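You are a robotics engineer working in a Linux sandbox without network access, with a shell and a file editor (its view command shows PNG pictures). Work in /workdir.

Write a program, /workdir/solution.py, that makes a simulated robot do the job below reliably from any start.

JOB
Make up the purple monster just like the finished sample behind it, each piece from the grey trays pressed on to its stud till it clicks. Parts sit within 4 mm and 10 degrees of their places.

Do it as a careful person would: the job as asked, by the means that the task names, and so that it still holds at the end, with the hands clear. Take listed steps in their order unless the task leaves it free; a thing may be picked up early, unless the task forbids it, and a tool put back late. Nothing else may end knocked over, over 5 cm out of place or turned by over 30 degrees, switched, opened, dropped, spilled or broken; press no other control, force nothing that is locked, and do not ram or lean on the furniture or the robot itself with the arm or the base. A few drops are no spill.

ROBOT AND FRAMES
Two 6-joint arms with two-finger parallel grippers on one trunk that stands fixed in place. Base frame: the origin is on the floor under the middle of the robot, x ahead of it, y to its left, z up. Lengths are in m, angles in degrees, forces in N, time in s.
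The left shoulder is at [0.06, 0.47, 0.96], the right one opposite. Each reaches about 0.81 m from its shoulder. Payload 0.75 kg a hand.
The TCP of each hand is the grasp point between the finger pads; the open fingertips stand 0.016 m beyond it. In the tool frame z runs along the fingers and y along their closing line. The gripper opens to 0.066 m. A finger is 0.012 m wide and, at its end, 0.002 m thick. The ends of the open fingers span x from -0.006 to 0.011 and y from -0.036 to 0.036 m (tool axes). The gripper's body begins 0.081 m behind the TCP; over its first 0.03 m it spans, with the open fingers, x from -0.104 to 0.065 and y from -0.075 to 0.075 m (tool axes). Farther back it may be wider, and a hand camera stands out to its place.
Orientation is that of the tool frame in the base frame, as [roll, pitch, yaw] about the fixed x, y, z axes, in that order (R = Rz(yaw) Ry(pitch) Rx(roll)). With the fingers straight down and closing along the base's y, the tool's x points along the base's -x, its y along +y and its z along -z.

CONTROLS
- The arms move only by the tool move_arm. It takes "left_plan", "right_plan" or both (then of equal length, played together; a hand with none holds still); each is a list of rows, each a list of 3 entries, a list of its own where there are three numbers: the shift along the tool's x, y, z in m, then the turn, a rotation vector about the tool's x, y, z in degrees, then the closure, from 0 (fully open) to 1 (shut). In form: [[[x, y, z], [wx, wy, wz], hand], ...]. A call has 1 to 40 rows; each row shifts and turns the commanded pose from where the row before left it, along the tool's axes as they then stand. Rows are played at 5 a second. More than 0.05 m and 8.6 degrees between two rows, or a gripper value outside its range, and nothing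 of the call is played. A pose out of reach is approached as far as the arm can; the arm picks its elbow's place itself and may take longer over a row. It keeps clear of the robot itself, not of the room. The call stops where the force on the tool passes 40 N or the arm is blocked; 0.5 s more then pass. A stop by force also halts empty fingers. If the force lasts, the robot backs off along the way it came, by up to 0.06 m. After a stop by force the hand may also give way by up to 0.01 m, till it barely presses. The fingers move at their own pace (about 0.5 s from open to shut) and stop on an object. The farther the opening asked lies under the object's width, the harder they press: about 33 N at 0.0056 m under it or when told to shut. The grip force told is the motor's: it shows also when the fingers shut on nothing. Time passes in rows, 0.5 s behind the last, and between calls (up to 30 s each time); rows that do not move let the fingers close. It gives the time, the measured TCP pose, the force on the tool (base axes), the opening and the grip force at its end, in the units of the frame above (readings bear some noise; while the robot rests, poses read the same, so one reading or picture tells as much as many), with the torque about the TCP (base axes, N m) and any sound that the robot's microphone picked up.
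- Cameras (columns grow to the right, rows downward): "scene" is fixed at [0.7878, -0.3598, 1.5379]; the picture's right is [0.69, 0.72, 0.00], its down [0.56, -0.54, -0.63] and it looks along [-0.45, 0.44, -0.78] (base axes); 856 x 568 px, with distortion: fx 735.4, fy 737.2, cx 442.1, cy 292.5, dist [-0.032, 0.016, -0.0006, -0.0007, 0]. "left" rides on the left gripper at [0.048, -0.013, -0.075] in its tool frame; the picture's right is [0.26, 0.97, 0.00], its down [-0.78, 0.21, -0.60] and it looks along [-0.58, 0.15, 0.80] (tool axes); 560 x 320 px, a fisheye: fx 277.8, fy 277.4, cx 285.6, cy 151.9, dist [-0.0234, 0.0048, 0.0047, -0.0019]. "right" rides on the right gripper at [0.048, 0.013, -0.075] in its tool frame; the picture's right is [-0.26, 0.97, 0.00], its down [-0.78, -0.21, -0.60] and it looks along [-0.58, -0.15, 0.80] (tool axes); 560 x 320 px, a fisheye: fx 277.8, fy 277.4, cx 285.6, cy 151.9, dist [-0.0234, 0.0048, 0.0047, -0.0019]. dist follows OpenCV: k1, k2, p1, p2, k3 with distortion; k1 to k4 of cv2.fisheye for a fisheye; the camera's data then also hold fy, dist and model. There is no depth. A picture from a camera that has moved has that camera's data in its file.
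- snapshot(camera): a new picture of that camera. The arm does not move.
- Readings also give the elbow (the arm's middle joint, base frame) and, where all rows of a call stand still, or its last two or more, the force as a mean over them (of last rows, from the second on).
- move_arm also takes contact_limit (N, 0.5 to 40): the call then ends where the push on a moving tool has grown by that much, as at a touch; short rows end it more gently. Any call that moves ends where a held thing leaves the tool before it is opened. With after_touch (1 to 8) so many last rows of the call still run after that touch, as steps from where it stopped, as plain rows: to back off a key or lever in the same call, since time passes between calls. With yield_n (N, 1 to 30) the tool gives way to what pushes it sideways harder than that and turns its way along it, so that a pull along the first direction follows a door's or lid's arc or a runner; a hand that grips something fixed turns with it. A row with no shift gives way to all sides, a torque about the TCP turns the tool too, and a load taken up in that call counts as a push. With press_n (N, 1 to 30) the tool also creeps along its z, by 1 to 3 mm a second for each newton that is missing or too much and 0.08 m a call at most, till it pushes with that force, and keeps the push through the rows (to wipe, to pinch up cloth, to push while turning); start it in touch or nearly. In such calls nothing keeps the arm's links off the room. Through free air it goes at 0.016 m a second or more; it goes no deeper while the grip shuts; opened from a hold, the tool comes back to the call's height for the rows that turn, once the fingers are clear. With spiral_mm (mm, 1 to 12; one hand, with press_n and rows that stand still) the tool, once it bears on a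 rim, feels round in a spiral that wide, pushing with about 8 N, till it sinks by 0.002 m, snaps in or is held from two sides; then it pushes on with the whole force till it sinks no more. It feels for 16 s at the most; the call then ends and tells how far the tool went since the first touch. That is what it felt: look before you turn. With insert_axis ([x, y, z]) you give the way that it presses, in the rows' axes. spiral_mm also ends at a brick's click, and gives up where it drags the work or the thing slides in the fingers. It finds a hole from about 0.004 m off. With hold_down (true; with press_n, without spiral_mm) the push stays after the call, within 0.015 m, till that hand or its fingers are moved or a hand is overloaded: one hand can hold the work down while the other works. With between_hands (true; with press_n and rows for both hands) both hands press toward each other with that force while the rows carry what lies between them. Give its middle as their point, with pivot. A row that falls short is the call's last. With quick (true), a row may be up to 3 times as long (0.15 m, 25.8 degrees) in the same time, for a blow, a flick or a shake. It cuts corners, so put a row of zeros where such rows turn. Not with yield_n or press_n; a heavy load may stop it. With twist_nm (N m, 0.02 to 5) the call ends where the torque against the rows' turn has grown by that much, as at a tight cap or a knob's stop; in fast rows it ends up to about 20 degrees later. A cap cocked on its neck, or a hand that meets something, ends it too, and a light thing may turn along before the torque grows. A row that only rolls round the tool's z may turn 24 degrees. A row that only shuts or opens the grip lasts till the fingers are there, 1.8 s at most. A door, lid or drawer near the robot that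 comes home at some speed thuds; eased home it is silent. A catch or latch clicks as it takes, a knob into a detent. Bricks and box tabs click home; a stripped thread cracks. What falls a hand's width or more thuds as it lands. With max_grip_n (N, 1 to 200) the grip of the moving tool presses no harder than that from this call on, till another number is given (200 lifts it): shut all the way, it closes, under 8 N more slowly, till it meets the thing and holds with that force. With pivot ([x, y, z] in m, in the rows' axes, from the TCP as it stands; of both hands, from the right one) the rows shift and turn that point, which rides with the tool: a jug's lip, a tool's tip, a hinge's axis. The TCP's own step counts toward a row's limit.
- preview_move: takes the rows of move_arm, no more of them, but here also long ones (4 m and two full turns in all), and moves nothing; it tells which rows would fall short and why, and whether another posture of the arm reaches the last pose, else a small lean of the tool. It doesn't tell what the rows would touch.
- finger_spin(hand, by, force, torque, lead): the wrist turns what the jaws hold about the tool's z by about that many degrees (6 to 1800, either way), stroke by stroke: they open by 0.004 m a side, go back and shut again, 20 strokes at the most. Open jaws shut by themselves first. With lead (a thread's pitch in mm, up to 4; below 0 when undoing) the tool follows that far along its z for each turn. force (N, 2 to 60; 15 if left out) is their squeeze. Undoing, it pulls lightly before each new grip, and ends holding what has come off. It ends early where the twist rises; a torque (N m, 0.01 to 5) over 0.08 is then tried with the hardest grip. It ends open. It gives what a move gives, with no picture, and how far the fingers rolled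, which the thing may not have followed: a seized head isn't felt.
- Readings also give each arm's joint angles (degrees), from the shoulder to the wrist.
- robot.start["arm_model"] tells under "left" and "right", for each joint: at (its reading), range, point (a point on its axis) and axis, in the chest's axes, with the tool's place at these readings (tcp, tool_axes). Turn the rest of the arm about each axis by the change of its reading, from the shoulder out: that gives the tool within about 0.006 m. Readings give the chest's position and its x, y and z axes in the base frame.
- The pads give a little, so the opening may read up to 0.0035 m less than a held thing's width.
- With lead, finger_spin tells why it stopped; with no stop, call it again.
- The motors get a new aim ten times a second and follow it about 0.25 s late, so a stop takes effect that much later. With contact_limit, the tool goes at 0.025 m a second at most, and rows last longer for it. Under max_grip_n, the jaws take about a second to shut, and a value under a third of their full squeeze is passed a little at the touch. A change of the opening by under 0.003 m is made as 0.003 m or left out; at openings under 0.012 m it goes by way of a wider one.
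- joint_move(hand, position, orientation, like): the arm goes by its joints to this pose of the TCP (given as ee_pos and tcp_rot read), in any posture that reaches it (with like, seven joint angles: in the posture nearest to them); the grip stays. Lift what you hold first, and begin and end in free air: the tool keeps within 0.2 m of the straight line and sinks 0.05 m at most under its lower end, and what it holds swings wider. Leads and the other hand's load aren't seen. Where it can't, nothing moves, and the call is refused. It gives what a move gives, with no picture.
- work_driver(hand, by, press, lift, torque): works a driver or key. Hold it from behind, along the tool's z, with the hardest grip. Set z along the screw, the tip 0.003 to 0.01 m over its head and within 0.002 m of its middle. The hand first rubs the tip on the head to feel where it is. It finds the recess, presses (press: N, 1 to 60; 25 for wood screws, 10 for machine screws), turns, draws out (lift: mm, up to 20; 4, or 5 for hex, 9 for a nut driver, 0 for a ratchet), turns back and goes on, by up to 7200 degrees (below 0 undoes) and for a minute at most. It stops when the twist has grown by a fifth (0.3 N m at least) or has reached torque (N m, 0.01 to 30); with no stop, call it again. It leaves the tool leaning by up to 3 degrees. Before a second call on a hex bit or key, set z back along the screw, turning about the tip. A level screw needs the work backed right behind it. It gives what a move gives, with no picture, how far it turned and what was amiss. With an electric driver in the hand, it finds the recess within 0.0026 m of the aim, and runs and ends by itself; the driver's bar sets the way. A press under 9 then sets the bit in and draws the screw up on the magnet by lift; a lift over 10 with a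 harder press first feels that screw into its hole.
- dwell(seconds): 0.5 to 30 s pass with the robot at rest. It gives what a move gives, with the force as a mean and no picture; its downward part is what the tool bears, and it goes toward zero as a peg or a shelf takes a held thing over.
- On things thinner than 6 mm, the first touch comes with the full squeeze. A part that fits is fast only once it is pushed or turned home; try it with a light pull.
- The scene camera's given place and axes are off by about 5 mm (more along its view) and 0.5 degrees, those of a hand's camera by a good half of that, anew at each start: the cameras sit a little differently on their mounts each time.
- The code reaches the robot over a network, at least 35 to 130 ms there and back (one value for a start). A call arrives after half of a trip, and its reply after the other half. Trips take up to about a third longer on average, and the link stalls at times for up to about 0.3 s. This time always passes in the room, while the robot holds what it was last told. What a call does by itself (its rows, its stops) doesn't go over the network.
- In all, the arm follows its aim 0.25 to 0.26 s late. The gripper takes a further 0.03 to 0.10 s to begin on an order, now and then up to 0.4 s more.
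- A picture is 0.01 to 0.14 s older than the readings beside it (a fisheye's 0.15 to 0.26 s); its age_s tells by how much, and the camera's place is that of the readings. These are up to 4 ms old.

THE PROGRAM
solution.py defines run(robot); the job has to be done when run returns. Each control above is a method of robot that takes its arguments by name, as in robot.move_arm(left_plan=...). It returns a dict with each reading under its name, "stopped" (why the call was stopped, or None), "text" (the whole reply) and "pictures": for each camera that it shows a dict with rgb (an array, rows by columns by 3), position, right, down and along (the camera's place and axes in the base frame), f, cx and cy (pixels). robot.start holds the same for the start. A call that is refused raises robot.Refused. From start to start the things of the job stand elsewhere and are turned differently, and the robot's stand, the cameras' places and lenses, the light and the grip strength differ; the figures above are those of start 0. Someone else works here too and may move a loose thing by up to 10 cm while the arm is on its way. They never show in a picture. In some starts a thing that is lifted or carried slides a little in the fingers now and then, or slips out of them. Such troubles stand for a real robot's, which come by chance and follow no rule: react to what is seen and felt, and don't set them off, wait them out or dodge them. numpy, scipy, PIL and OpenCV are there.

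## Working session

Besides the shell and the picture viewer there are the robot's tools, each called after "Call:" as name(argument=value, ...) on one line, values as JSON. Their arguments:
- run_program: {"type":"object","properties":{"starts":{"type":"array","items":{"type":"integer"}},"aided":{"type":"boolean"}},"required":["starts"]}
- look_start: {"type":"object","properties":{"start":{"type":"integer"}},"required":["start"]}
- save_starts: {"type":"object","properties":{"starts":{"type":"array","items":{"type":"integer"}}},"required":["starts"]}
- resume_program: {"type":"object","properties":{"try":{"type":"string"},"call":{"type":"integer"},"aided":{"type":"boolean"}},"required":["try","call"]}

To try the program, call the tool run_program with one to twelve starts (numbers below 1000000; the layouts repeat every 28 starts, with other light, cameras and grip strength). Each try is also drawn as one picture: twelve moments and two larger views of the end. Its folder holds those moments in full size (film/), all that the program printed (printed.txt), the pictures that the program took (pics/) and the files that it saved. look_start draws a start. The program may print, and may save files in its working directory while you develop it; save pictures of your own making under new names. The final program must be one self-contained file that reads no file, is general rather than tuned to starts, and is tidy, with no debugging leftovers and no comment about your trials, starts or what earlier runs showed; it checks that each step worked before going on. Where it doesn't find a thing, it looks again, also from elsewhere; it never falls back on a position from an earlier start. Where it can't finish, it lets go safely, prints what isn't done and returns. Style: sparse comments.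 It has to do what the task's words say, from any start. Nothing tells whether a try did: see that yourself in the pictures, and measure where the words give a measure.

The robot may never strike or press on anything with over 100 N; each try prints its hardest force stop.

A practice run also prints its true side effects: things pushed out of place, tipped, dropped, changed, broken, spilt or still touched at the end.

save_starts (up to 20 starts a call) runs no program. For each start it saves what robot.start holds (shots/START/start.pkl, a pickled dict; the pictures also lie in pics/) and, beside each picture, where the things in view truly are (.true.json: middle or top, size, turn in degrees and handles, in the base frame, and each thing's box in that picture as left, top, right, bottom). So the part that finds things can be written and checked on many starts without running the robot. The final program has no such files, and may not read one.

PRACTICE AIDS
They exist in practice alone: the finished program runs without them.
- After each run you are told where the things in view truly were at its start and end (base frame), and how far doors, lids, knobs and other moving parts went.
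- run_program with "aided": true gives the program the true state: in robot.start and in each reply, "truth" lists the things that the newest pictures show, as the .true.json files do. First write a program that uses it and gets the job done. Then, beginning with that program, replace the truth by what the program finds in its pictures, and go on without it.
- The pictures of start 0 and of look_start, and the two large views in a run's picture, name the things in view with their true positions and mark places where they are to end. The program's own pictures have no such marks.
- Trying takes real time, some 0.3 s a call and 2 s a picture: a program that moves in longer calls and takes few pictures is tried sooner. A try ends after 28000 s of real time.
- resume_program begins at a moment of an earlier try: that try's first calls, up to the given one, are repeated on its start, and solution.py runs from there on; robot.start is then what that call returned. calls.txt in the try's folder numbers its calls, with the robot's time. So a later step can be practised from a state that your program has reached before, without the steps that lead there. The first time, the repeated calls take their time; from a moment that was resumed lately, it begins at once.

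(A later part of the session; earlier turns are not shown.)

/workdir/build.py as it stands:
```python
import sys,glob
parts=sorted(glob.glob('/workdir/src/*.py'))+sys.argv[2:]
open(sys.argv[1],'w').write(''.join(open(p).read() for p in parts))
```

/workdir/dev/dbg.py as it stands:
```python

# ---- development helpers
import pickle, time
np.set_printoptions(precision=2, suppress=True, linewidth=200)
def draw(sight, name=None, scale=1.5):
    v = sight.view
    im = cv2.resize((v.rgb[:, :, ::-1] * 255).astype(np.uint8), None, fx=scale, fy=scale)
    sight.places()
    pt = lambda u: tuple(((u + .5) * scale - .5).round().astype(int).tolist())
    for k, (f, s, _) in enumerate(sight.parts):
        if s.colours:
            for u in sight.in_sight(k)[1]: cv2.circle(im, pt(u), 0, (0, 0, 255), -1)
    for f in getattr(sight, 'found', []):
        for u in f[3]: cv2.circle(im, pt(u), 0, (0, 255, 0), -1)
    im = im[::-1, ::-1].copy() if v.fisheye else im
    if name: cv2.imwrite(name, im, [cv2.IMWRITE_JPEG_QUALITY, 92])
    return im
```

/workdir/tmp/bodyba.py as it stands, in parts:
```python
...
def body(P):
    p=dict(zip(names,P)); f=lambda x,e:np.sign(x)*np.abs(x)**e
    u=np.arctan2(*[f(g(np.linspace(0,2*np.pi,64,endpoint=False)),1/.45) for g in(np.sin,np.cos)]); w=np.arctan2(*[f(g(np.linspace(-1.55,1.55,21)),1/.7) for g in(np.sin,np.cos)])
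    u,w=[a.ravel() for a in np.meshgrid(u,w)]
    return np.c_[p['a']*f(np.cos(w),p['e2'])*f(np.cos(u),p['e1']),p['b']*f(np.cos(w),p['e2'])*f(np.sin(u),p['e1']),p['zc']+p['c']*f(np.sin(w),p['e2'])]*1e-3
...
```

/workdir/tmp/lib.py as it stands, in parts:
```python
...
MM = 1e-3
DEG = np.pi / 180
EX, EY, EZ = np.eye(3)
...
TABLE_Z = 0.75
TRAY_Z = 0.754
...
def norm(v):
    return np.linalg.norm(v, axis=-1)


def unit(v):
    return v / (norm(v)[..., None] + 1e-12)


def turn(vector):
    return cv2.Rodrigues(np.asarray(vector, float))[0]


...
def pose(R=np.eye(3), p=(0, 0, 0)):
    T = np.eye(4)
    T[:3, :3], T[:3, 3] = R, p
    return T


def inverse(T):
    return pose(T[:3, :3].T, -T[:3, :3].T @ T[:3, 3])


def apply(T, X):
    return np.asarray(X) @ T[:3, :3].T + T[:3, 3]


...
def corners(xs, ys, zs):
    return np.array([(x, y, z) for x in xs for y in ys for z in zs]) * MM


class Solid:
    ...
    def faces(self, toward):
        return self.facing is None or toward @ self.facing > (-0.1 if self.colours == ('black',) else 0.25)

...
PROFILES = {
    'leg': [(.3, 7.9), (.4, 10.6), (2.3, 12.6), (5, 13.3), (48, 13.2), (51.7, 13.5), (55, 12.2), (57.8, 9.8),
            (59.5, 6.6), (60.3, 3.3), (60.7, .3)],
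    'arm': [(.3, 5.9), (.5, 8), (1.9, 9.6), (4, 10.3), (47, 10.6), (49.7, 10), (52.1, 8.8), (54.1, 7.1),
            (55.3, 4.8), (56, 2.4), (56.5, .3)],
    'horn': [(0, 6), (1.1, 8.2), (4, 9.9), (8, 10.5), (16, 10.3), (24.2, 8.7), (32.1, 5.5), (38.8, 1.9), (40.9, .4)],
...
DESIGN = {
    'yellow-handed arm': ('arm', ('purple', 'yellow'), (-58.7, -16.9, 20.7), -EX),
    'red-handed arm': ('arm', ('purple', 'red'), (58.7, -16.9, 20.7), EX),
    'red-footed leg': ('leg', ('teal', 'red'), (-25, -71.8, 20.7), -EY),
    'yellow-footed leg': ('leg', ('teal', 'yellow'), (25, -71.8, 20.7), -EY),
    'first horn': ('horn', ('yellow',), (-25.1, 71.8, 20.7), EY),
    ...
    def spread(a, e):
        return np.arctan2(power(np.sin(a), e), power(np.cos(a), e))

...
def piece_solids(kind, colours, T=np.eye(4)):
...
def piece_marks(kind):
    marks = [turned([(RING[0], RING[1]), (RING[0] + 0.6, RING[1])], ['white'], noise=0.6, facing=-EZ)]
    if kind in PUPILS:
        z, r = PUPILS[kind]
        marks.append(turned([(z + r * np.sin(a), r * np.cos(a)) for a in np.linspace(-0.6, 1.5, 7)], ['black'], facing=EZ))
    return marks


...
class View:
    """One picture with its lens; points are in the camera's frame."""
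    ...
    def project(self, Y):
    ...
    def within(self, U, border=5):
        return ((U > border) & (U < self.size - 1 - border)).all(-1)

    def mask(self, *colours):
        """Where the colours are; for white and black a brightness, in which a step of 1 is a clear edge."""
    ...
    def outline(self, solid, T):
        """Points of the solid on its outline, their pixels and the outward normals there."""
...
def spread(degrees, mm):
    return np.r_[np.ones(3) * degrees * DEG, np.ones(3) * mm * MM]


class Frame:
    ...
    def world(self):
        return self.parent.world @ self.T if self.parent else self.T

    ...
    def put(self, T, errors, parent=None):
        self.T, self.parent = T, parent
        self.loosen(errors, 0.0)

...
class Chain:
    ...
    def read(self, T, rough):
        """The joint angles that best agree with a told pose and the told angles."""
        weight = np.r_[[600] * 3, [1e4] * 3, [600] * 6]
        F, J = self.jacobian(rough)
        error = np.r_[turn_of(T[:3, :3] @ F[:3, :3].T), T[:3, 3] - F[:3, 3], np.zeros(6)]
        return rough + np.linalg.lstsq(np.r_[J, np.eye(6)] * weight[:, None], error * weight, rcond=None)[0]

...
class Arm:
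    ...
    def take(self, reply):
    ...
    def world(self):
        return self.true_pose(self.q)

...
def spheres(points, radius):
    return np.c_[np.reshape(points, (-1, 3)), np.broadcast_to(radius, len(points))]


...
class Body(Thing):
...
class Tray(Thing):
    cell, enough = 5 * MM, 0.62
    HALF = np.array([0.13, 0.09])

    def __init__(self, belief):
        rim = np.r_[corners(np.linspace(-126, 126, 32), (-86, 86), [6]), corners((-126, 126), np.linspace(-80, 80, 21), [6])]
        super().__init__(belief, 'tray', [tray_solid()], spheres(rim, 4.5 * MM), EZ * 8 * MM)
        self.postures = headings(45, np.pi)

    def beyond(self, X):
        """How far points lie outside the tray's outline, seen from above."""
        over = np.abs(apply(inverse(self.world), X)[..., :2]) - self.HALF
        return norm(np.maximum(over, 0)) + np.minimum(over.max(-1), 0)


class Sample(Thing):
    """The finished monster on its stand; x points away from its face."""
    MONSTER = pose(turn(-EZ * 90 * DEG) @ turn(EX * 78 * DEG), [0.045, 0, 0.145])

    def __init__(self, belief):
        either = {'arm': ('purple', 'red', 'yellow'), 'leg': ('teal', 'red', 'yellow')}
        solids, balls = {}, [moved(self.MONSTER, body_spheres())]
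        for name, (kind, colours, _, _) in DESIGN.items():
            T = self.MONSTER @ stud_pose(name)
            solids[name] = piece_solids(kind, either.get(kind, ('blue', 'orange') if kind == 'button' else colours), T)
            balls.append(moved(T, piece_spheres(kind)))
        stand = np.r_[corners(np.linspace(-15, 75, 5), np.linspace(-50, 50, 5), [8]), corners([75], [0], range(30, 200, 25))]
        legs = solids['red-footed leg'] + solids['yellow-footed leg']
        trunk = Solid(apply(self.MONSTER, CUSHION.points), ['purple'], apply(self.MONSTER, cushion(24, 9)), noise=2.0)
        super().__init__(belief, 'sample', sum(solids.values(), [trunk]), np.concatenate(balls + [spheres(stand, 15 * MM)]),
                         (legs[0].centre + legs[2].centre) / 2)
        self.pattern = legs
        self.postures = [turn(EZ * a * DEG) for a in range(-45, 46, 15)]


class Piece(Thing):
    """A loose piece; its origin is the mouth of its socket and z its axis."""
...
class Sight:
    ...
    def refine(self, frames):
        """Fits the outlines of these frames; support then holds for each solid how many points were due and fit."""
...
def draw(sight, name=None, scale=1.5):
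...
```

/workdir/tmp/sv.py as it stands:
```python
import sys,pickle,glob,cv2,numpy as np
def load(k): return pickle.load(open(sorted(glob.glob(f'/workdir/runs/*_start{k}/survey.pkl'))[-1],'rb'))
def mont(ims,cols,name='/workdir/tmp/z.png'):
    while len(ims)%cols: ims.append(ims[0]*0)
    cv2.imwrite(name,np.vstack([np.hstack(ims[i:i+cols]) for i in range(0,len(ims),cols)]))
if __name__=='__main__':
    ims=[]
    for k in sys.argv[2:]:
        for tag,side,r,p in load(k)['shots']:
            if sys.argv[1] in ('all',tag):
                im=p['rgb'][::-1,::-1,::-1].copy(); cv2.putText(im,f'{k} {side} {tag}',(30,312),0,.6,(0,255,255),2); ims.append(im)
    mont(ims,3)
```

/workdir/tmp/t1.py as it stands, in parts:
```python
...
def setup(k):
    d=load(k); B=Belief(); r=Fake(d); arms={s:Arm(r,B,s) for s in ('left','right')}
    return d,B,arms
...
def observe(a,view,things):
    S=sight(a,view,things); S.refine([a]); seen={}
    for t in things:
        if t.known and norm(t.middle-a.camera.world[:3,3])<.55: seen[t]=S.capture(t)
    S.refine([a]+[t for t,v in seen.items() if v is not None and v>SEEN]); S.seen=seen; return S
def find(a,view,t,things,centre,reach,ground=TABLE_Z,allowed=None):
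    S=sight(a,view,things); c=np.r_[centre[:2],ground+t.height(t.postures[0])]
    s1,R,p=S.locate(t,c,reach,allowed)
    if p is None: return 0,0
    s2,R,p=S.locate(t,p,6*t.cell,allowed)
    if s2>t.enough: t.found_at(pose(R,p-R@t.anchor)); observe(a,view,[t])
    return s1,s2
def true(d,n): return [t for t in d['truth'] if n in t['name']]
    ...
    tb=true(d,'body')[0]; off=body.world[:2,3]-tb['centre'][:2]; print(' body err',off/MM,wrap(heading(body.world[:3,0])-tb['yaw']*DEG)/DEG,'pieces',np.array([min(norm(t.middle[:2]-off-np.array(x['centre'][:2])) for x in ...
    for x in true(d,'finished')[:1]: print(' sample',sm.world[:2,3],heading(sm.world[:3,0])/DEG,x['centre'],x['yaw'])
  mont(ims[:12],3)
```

View /workdir/tmp/z.png

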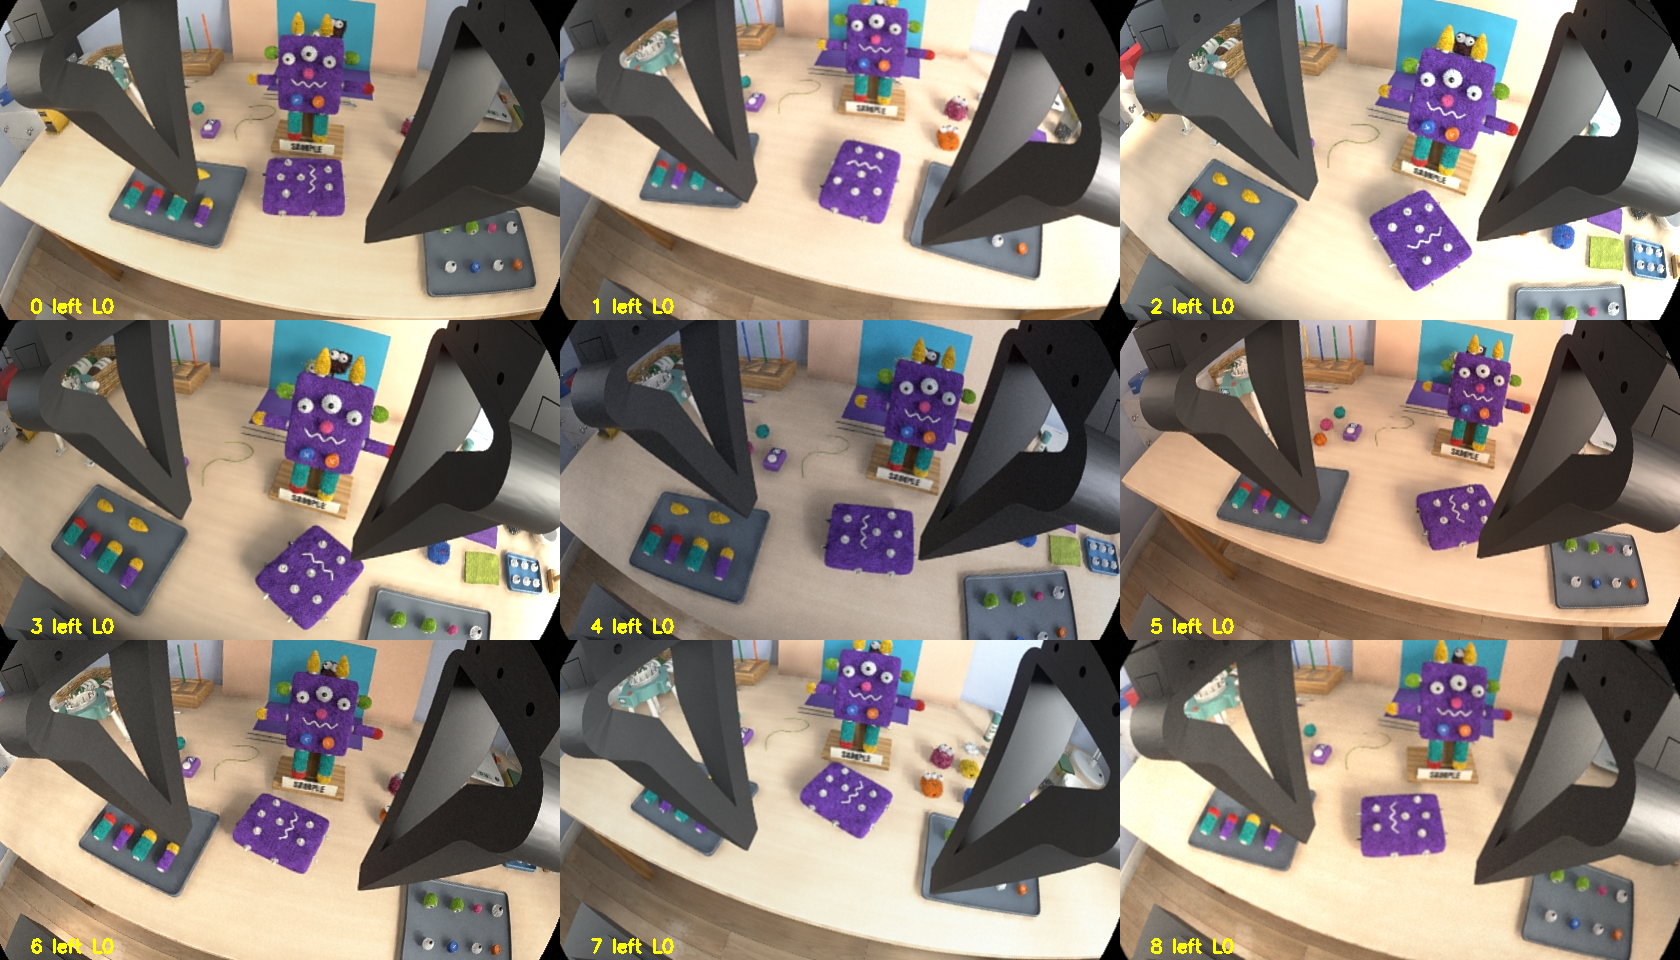

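```bash
cd /workdir/tmp && cat > s1.py <<'E'
from t1 import *
ims=[]
for k in (0,1,2,3,4,6,8,9):
    d,B,arms=setup(k); body=Body(B); things=[body]; tb=true(d,'body')[0]; ts=true(d,'finished')[0]
    views=[(tag,r,View(p)) for tag,side,r,p in d['shots'] if side=='left']; a=arms['left']
    body.put(pose(turn(EZ*tb['yaw']*DEG),np.r_[tb['centre'][:2],TABLE_Z]),spread(.5*EZ,.5*(EX+EY))); body.known=True
    for tag,r,v in views: a.take(r); observe(a,v,things)
    sm=Sample(B); F=pose(turn(EZ*(ts['yaw']+90)*DEG),np.r_[ts['centre'][:2],TABLE_Z])
    Sample.MONSTER
    best=None
    T0=F@pose(turn(EY*0*DEG),[-.045+float(sys.argv[1]),0,float(sys.argv[2])])
    sm.put(T0,spread(np.array([1,6,2]),np.array([8,2,8]))); sm.known=True; things.append(sm)
    for rep in range(2):
      for tag,r,v in views[:4]:
        a.take(r); S=observe(a,v,things); S.refine([a,body,sm])
        if rep==1 and tag=='L0': ims.append(draw(S,scale=2)[0:320,380:940])
    M=inverse(F)@sm.world@Sample.MONSTER
    print(k,M[:3,3]/MM,np.degrees(np.arcsin(M[2,1])),M[:3,0])
mont(ims,3)
E
python s1.py 0.0 0.005
```

```text
0 [ 20.81  -1.21 162.03] 70.68263413819766 [-0. -1. -0.]
1 [-28.26   7.62 175.32] 77.1102766219735 [-0.42 -0.91  0.04]
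2 [ 19.83  -1.04 162.65] 70.79759466418002 [-0. -1.  0.]
3 [ 20.12  -1.02 162.76] 70.74903832722775 [ 0. -1. -0.]
4 [ 19.74  -0.38 162.42] 70.71317878598771 [-0. -1. -0.]
6 [ 19.75  -1.3  162.81] 70.87744345716652 [ 0. -1. -0.]
8 [ 19.78  -0.11 162.93] 70.86740778294754 [-0. -1.  0.]
9 [ 21.51  -1.46 161.74] 70.307668793957 [-0.01 -1.    0.  ]
```

View /workdir/tmp/z.png

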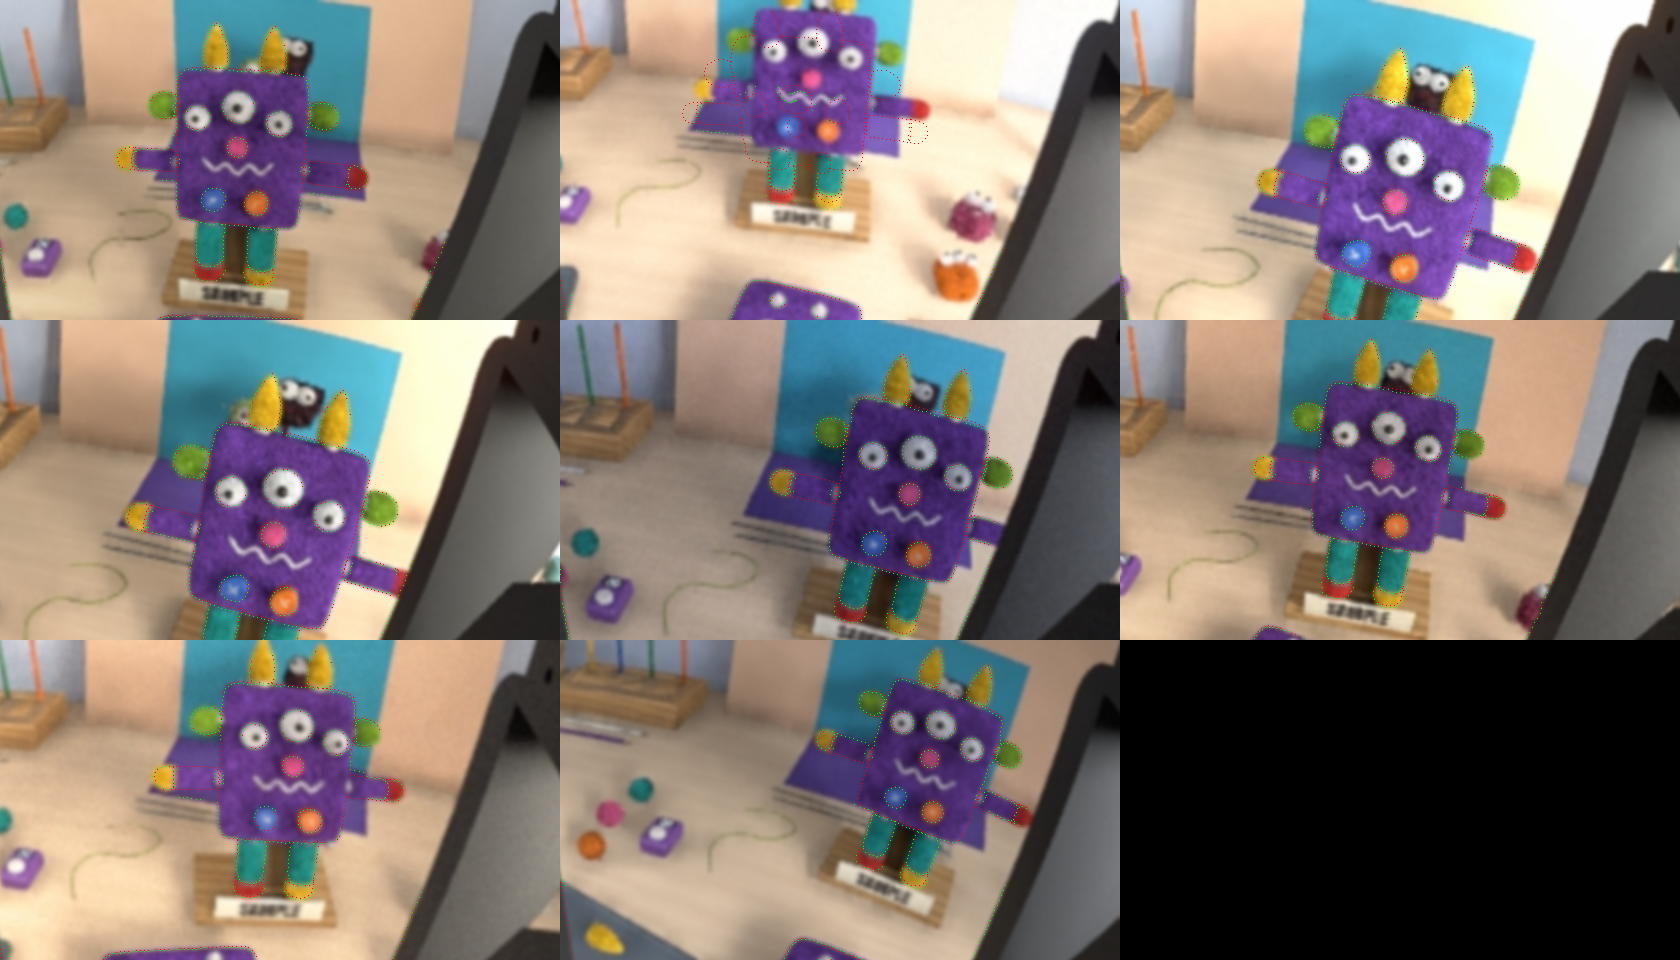

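```bash
cd /workdir && python - <<'E'
import re
p='src/e_things.py'; s=open(p).read()
s=s.replace("turn(EX * 78 * DEG), [0.045, 0, 0.145])","turn(EX * 70.8 * DEG), [0.020, 0, 0.1625])")
s=s.replace("stand = np.r_[corners(np.linspace(-15, 75, 5), np.linspace(-50, 50, 5), [8]), corners([75], [0], range(30, 200, 25))]",
"stand = np.r_[corners(np.linspace(-42, 42, 6), np.linspace(-58, 58, 8), [10]), corners([25], [0], range(30, 150, 20))]")
s=s.replace("spheres(stand, 15 * MM)","spheres(stand, 14 * MM)")
s=s.replace("self.pattern = legs\n","self.pattern = legs + solids['blue button'] + solids['orange button']\n")
s=s.replace("cell, enough = 5 * MM, 0.62","cell, enough = 5 * MM, 0.45")
open(p,'w').write(s)
E
python build.py tmp/lib.py dev/dbg.py && cd tmp && (python t1.py 5 6 7 8 9 > o2.txt & python t1.py 0 1 2 3 4; wait; cat o2.txt)
```

```text
0 L0  body 1.01 0.98 sample 0.45 0.41 4.5s
0 limb  tray 0.61 0.61 yellow-ha 0.62 0.62 red-hande 0.88 0.88 red-foote 0.87 0.92 yellow-fo 0.90 0.91 first hor 0.78 0.84 second ho 0.67 0.71 8.8s
   0 cal weak [('red-handed arm', 0.53)]
0 face  tray 0.68 0.69 first ear 0.97 0.94 second ea 0.93 0.93 blue butt 0.62 0.69 orange bu 0.78 0.80 nose 0.85 0.87 big eye 0.89 0.95 first sma 0.94 1.06 second sm 0.92 0.97 10.4s
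 body err [-1.06 12.06] 1.4774040809328262 pieces [4.  6.1 6.5 4.6 5.  4.  6.1 5.4 6.8 8.2 7.1 8.1 6.2 7.7]
 sample [0. 0.] 0.0 [0.67, 0.256, 0.887] -90.0
1 L0  body 1.20 1.17 sample 0.40 0.40 2.0s
1 limb  tray 0.72 0.71 yellow-ha 0.89 0.90 red-hande 0.83 0.84 red-foote 0.78 0.78 yellow-fo 0.87 0.87 first hor 0.84 0.86 second ho 0.73 0.80 7.1s
1 face  tray 0.73 0.72 first ear 0.87 0.88 second ea 0.36 0.29 blue butt 0.68 0.71 orange bu 0.71 0.74 nose 0.82 0.80 big eye 0.91 0.99 first sma 0.94 0.95 second sm 0.77 0.86 5.9s
 body err [-3.65  1.76] 0.3527863242466616 pieces [ 2.   3.2  3.1  2.2  2.2  3.4  1.4 -1.   1.5  2.   1.8  1.6  1.6  1. ]
 sample [0. 0.] 0.0 [0.723, 0.262, 0.887] -87.0
2 L0  body 1.04 1.06 sample 0.42 0.38 4.3s
2 limb  tray 0.57 0.57 yellow-ha 0.42 0.45 red-hande 0.66 0.69 red-foote 0.66 0.69 yellow-fo 0.60 0.62 first hor 0.85 0.85 second ho 0.81 0.81 8.4s
2 face  tray 0.69 0.70 first ear 0.97 0.97 second ea 0.79 0.82 blue butt 0.71 0.74 orange bu 0.73 0.74 nose 0.86 0.85 big eye 0.81 0.90 first sma 0.94 1.01 second sm 0.91 0.98 10.9s
 body err [ 5.06 -8.16] -0.4445262177504997 pieces [-1.   3.9  3.1  2.5  2.6  3.4  4.2  3.   3.8  5.4  3.9  3.9  3.1  4.2]
 sample [0. 0.] 0.0 [0.573, 0.217, 0.887] -94.0
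3 L0  body 1.02 1.05 sample 0.42 0.38 2.8s
3 limb  tray 0.60 0.61 yellow-ha 0.55 0.34 red-hande 0.75 0.62 red-foote 0.72 0.65 yellow-fo 0.66 0.65 first hor 0.80 0.81 second ho 0.76 0.81 8.4s
3 face  tray 0.11 0.11 4.6s
   3 ear weak [('yellow-footed leg', 0.53)]
 body err [ 0.37 -4.62] -0.4963162839600312 pieces [-1.   5.2  6.   3.9  3.7  5.2 -1.  -1.  -1.  -1.  -1.  -1.  -1.  -1. ]
 sample [0. 0.] 0.0 [0.557, 0.208, 0.887] -91.0
4 L0  body 1.06 1.06 sample 0.38 0.41 1.6s
4 limb  tray 0.51 0.51 yellow-ha 0.38 0.38 red-hande 0.49 0.50 red-foote 0.59 0.62 yellow-fo 0.46 0.47 first hor 0.81 0.81 second ho 0.79 0.79 2.3s
4 face  tray 0.74 0.74 first ear 1.04 1.04 second ea 0.23 0.23 blue butt 0.76 0.80 orange bu 0.71 0.72 nose 0.80 0.78 big eye 0.84 0.95 first sma 0.97 1.02 second sm 0.86 0.97 2.0s
 body err [ 0.58 -2.53] 0.27005194022257956 pieces [-1.  -1.   1.8 -1.   1.2  0.7  3.6 -1.   3.8  4.2  3.3  3.9  3.5  2.4]
 sample [0. 0.] 0.0 [0.63, 0.169, 0.887] -90.0
5 L0  body 0.65 0.64 sample 0.16 0.12 1.8s
5 limb  tray 0.00 0.00 0.4s
5 face  tray 0.07 0.08 0.5s
 body err [-533. -153.] 152.0 pieces [-1. -1. -1. -1. -1. -1. -1. -1. -1. -1. -1. -1. -1. -1.]
 sample [0. 0.] 0.0 [0.746, 0.158, 0.887] -92.0
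6 L0  body 1.06 1.05 sample 0.48 0.43 7.7s
6 limb  tray 0.54 0.54 yellow-ha 0.55 0.36 red-hande 0.79 0.65 red-foote 0.81 0.79 yellow-fo 0.66 0.66 first hor 0.79 0.84 second ho 0.77 0.80 7.1s
6 face  tray 0.74 0.75 first ear 0.95 0.98 second ea 0.87 0.92 blue butt 0.65 0.72 orange bu 0.76 0.81 nose 0.84 0.82 big eye 0.79 0.89 first sma 0.83 0.87 second sm 0.77 0.90 6.4s
   6 ear weak [('orange button', 0.45)]
 body err [9.68 3.08] 0.6181602746121332 pieces [-1.   2.8  2.9  3.7  2.2  2.2  2.5  2.2  3.3  4.4  3.2  4.5  4.1  2.8]
 sample [0. 0.] 0.0 [0.661, 0.219, 0.887] -88.0
7 L0  body 1.14 1.10 sample 0.46 0.39 3.7s
7 limb  tray 0.69 0.70 yellow-ha 0.76 0.78 red-hande 0.72 0.67 red-foote 0.67 0.67 yellow-fo 0.68 0.71 first hor 0.81 0.80 second ho 0.78 0.81 4.6s
7 face  tray 0.72 0.72 first ear 0.87 0.84 second ea 0.52 0.52 blue butt 0.74 0.78 orange bu 0.65 0.66 nose 0.81 0.78 big eye 0.81 0.86 first sma 0.77 0.82 second sm 0.54 0.53 8.1s
 body err [ 6.58 -6.28] -0.7852611641857704 pieces [  2.3   3.8   4.8   3.3   4.8   3.6   3.2  -1.    4.    4.3   3.9 102.7   2.9  -1. ]
 sample [0. 0.] 0.0 [0.707, 0.262, 0.887] -87.0
8 L0  body 1.13 1.12 sample 0.31 0.37 3.3s
8 limb  tray 0.62 0.63 yellow-ha 0.72 0.64 red-hande 0.75 0.65 red-foote 0.74 0.66 yellow-fo 0.74 0.66 first hor 0.82 0.81 second ho 0.78 0.80 6.9s
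8 face  tray 0.67 0.67 first ear 0.94 0.97 second ea 0.21 0.21 blue butt 0.77 0.76 orange bu 0.62 0.65 nose 0.79 0.75 big eye 0.90 0.97 first sma 0.99 1.03 second sm 0.91 1.02 9.4s
 body err [-3.52 -5.55] 0.11686214681170874 pieces [ 0.7  0.9  1.1  0.7  1.2  0.3  2.  -1.   1.2  1.7  2.4  1.7  1.6  1.3]
 sample [0. 0.] 0.0 [0.661, 0.22, 0.887] -75.0
9 L0  body 1.14 1.12 sample 0.36 0.41 2.2s
9 limb  tray 0.59 0.59 yellow-ha 0.56 0.55 red-hande 0.75 0.76 red-foote 0.76 0.78 yellow-fo 0.81 0.83 first hor 0.83 0.85 second ho 0.78 0.78 5.2s
   9 cal weak [('yellow-footed leg', 0.47)]
9 face  tray 0.73 0.73 first ear 0.87 0.90 second ea 0.23 0.24 blue butt 0.74 0.80 orange bu 0.73 0.79 nose 0.86 0.85 big eye 0.81 0.90 first sma 0.96 0.98 second sm 0.87 0.96 8.2s
 body err [ 8.06 -3.97] -0.07547154412753947 pieces [-1.   3.1  4.  33.5  4.1  2.5  4.3 -1.   3.2  4.4  4.1  4.8  3.3  1.9]
 sample [0. 0.] 0.0 [0.73, 0.173, 0.887] -94.0
```

```bash
cd /workdir/tmp && cat > t2.py <<'E'
from t1 import *
ims=[]
for arg in sys.argv[1:]:
    k,want=arg.split(':'); k=int(k)
    d,B,arms=setup(k); body=Body(B); sm=Sample(B); trays=[Tray(B),Tray(B)]; P=[Piece(B,n) for n in DESIGN]; things=[body,sm]+trays+P
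    for tag,side,r,p in d['shots']:
        a=arms[side]; a.take(r); v=View(p)
        if tag=='R0': continue
        if not body.known: find(a,v,body,things,[.45,.2],.35)
        S=observe(a,v,things)
        if tag==want:
            if tag=='L0': find(a,v,sm,things,body.middle+[.2,0,0],.2)
            if tag in('limb','face'):
              tr=trays[tag=='face']; find(a,v,tr,things,body.middle+[-.05,.3 if tag=='limb' else -.3,0],.2)
              if tr.known:
                for t in P:
                    if (t.kind in('leg','arm','horn'))==(tag=='limb'): find(a,v,t,things,tr.middle,.14,TRAY_Z,lambda X:9.*(tr.beyond(X)>0))
            S=observe(a,v,things); ims.append(draw(S,scale=1.5)); 
            m=np.dstack([v.mask('grey')*.4+v.mask('purple')*.6,v.mask('teal','green')*.6+v.mask('grey')*.4,v.mask('red','yellow')*.6+v.mask('grey')*.4])
            ims.append(cv2.resize((m[::-1,::-1]*255).astype(np.uint8),None,fx=1.5,fy=1.5)); break
mont(ims,2)
E
python t2.py 4:limb 3:face 1:face
```

```text
(no output)
```

View /workdir/tmp/z.png

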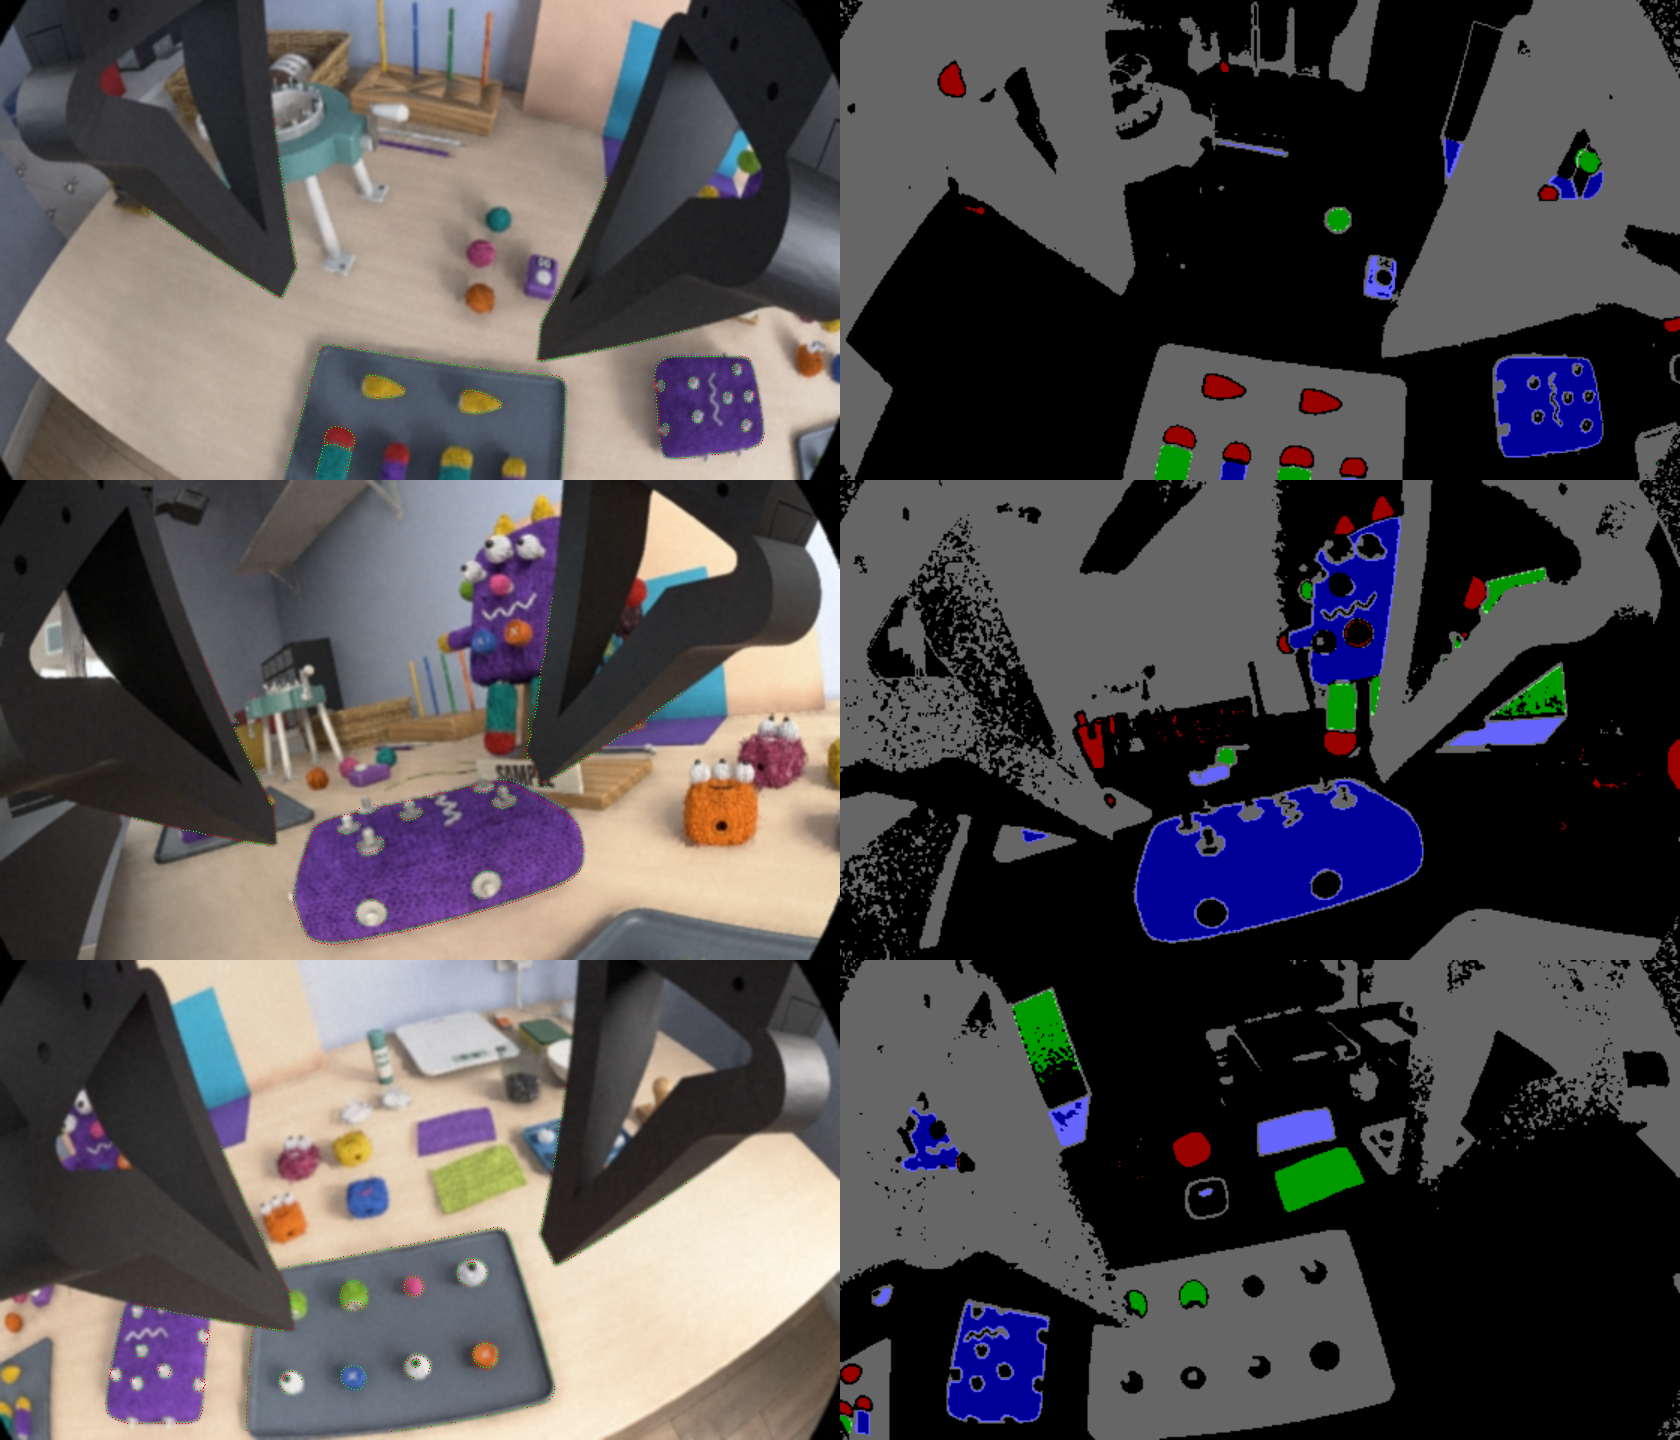

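```bash
cd /workdir/tmp && cat > t3.py <<'E'
from t1 import *
import pickle
out=[]
for k in map(int,sys.argv[2:]):
    d,B,arms=setup(k); body=Body(B); trays=[Tray(B),Tray(B)]; P=[Piece(B,n) for n in DESIGN]; P.sort(key=lambda t:t.kind=='big eye'); things=[body]+trays+P
    for tag,side,r,p in d['shots']:
        a=arms[side]; a.take(r); v=View(p)
        if tag=='R0': continue
        if not body.known: find(a,v,body,things,[.45,.2],.35)
        S=observe(a,v,things)
        if tag in('limb','face'):
              tr=trays[tag=='face']; find(a,v,tr,things,body.middle+[-.05,.3 if tag=='limb' else -.3,0],.2)
              if tr.known:
                for t in P:
                    if (t.kind in('leg','arm','horn'))==(tag=='limb'): find(a,v,t,things,tr.middle,.14,TRAY_Z,lambda X:9.*(tr.beyond(X)>0))
        if tag in('horn','ear','eye'):
            S=observe(a,v,things); L=inverse(a.camera.world)
            for t in P:
                if t.known and S.seen.get(t) and norm(apply(L,t.middle))<.2: out.append((k,t.kind,t.colours,L@t.world,p))
pickle.dump(out,open(sys.argv[1],'wb'))
E
(python t3.py c1.pkl 0 1 2 & python t3.py c2.pkl 4 6 8 9; wait) && cat > t4.py <<'E'
from t1 import *
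C=pickle.load(open('c1.pkl','rb'))+pickle.load(open('c2.pkl','rb')); ims=[]
for kind in sys.argv[1:]:
  n=0
  for k,kd,col,T,p in sorted(C,key=lambda c:norm(c[3][:3,3])):
    if kd!=kind: continue
    v=View(p); sol=piece_solids(kd,col)+piece_marks(kd); c=v.project(apply(T,EZ*PROFILES[kd][-1][0]/2*MM))
    if not v.within(c,22) or n>=6: continue
    n+=1; sc=280/max(50,PROFILES[kd][-1][0]*MM*1.5/norm(T[:3,3])*278); M=np.array([[-sc,0,140+sc*c[0]],[0,-sc,140+sc*c[1]]]); im=cv2.warpAffine(p['rgb'][:,:,::-1].copy(),M,(280,280),flags=cv2.INTER_CUBIC)
    for s in sol:
        if s.faces(-unit(T[:3,3])@T[:3,:3]):
            for u in v.outline(s,T)[1]: cv2.circle(im,tuple((M@np.r_[u,1]).round().astype(int).tolist()),1,(0,0,255) if s.facing is None else (255,0,0),-1)
    cv2.putText(im,f'{k} {kd}',(3,14),0,.5,(0,255,255),1); ims.append(im)
  while len(ims)%6: ims.append(np.zeros((280,280,3),np.uint8))
mont(ims,6)
E
python t4.py ear horn 'big eye' 'small eye' nose
```

```text
(no output)
```

View /workdir/tmp/z.png

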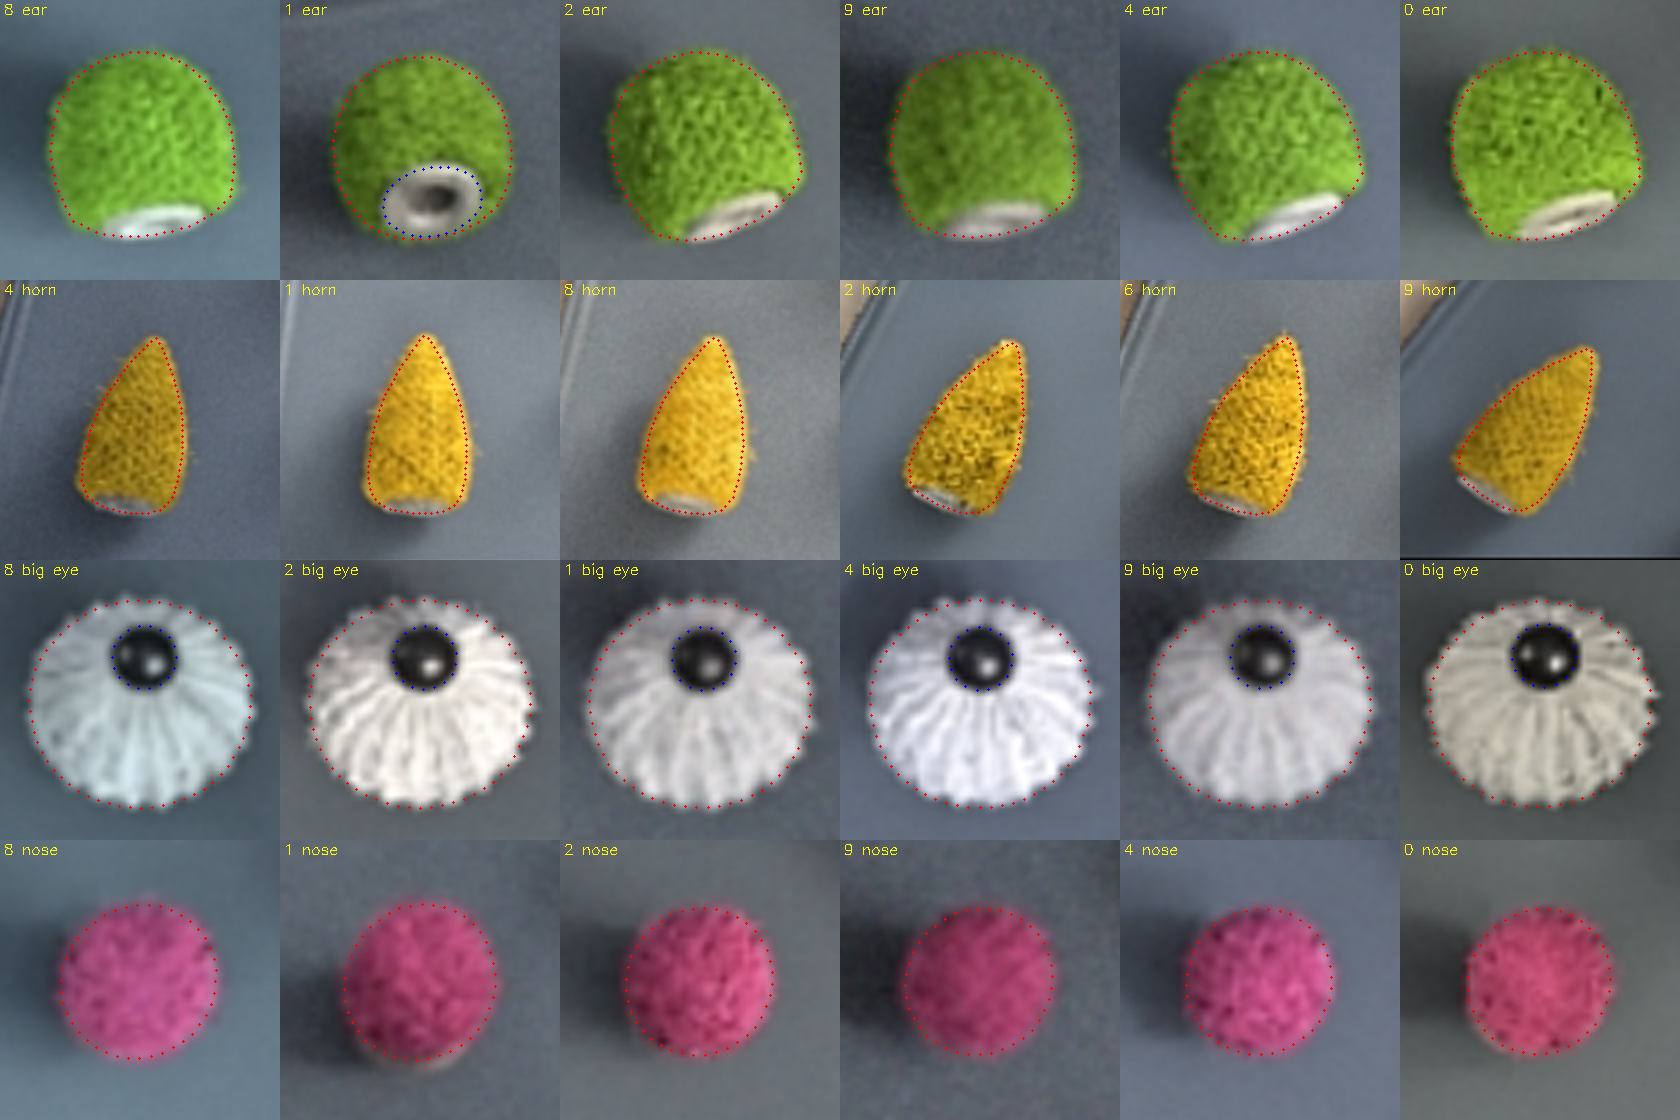

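```bash
cd /workdir/tmp && cat > l1.py <<'E'
from lib import *
from sv import *
import json
ims=[]
for k in range(28):
    T={}
    for f in glob.glob(f'../shots/{k}/pics/*.true.json'):
        t=json.load(open(f))
        for x in (t if isinstance(t,list) else t['things']): T[x['name'],tuple(x['centre'])]=x
    if k<10:
        for x in load(k)['truth']: T[x['name'],tuple(x['centre'])]=x
    pickle.dump(list(T.values()),open(f'lay{k}.pkl','wb'))
    im=np.full((240,420,3),255,np.uint8); px=lambda p:(int(230-p[1]*360),int(330-p[0]*360))
    for x in T.values():
        if x['size'][0]>.5: continue
        s=np.array(x['size'][:2])/2
        if x['tilt']>45: s=np.array([x['size'][0],x['size'][2]])/2
        R=turn(EZ*x['yaw']*DEG)[:2,:2]; P=[px(np.array(x['centre'][:2])+R@(s*c)) for c in ((1,1),(1,-1),(-1,-1),(-1,1))]
        n=x['name']; col=(200,0,200) if 'body' in n else (0,150,0) if n.startswith('monster') and 'topper' not in n else (90,90,90) if n.endswith('tray') and 'eye' not in n else (255,0,0) if 'sample' in n else (0,0,255)
        cv2.polylines(im,[np.array(P)],True,col,1)
    cv2.circle(im,px((.06,.47)),int(.6*360),(200,200,0),1); cv2.circle(im,px((.06,-.47)),int(.7*360),(0,200,200),1)
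    cv2.putText(im,str(k),(3,14),0,.5,(0,0,0),1); cv2.rectangle(im,(0,0),(419,239),(0,0,0)); ims.append(im)
mont(ims,4)
E
python l1.py
```

```text
Traceback (most recent call last):
  File "/workdir/tmp/l1.py", line 15, in <module>
    if x['size'][0]>.5: continue
       ~^^^^^^^^
KeyError: 'size'
```

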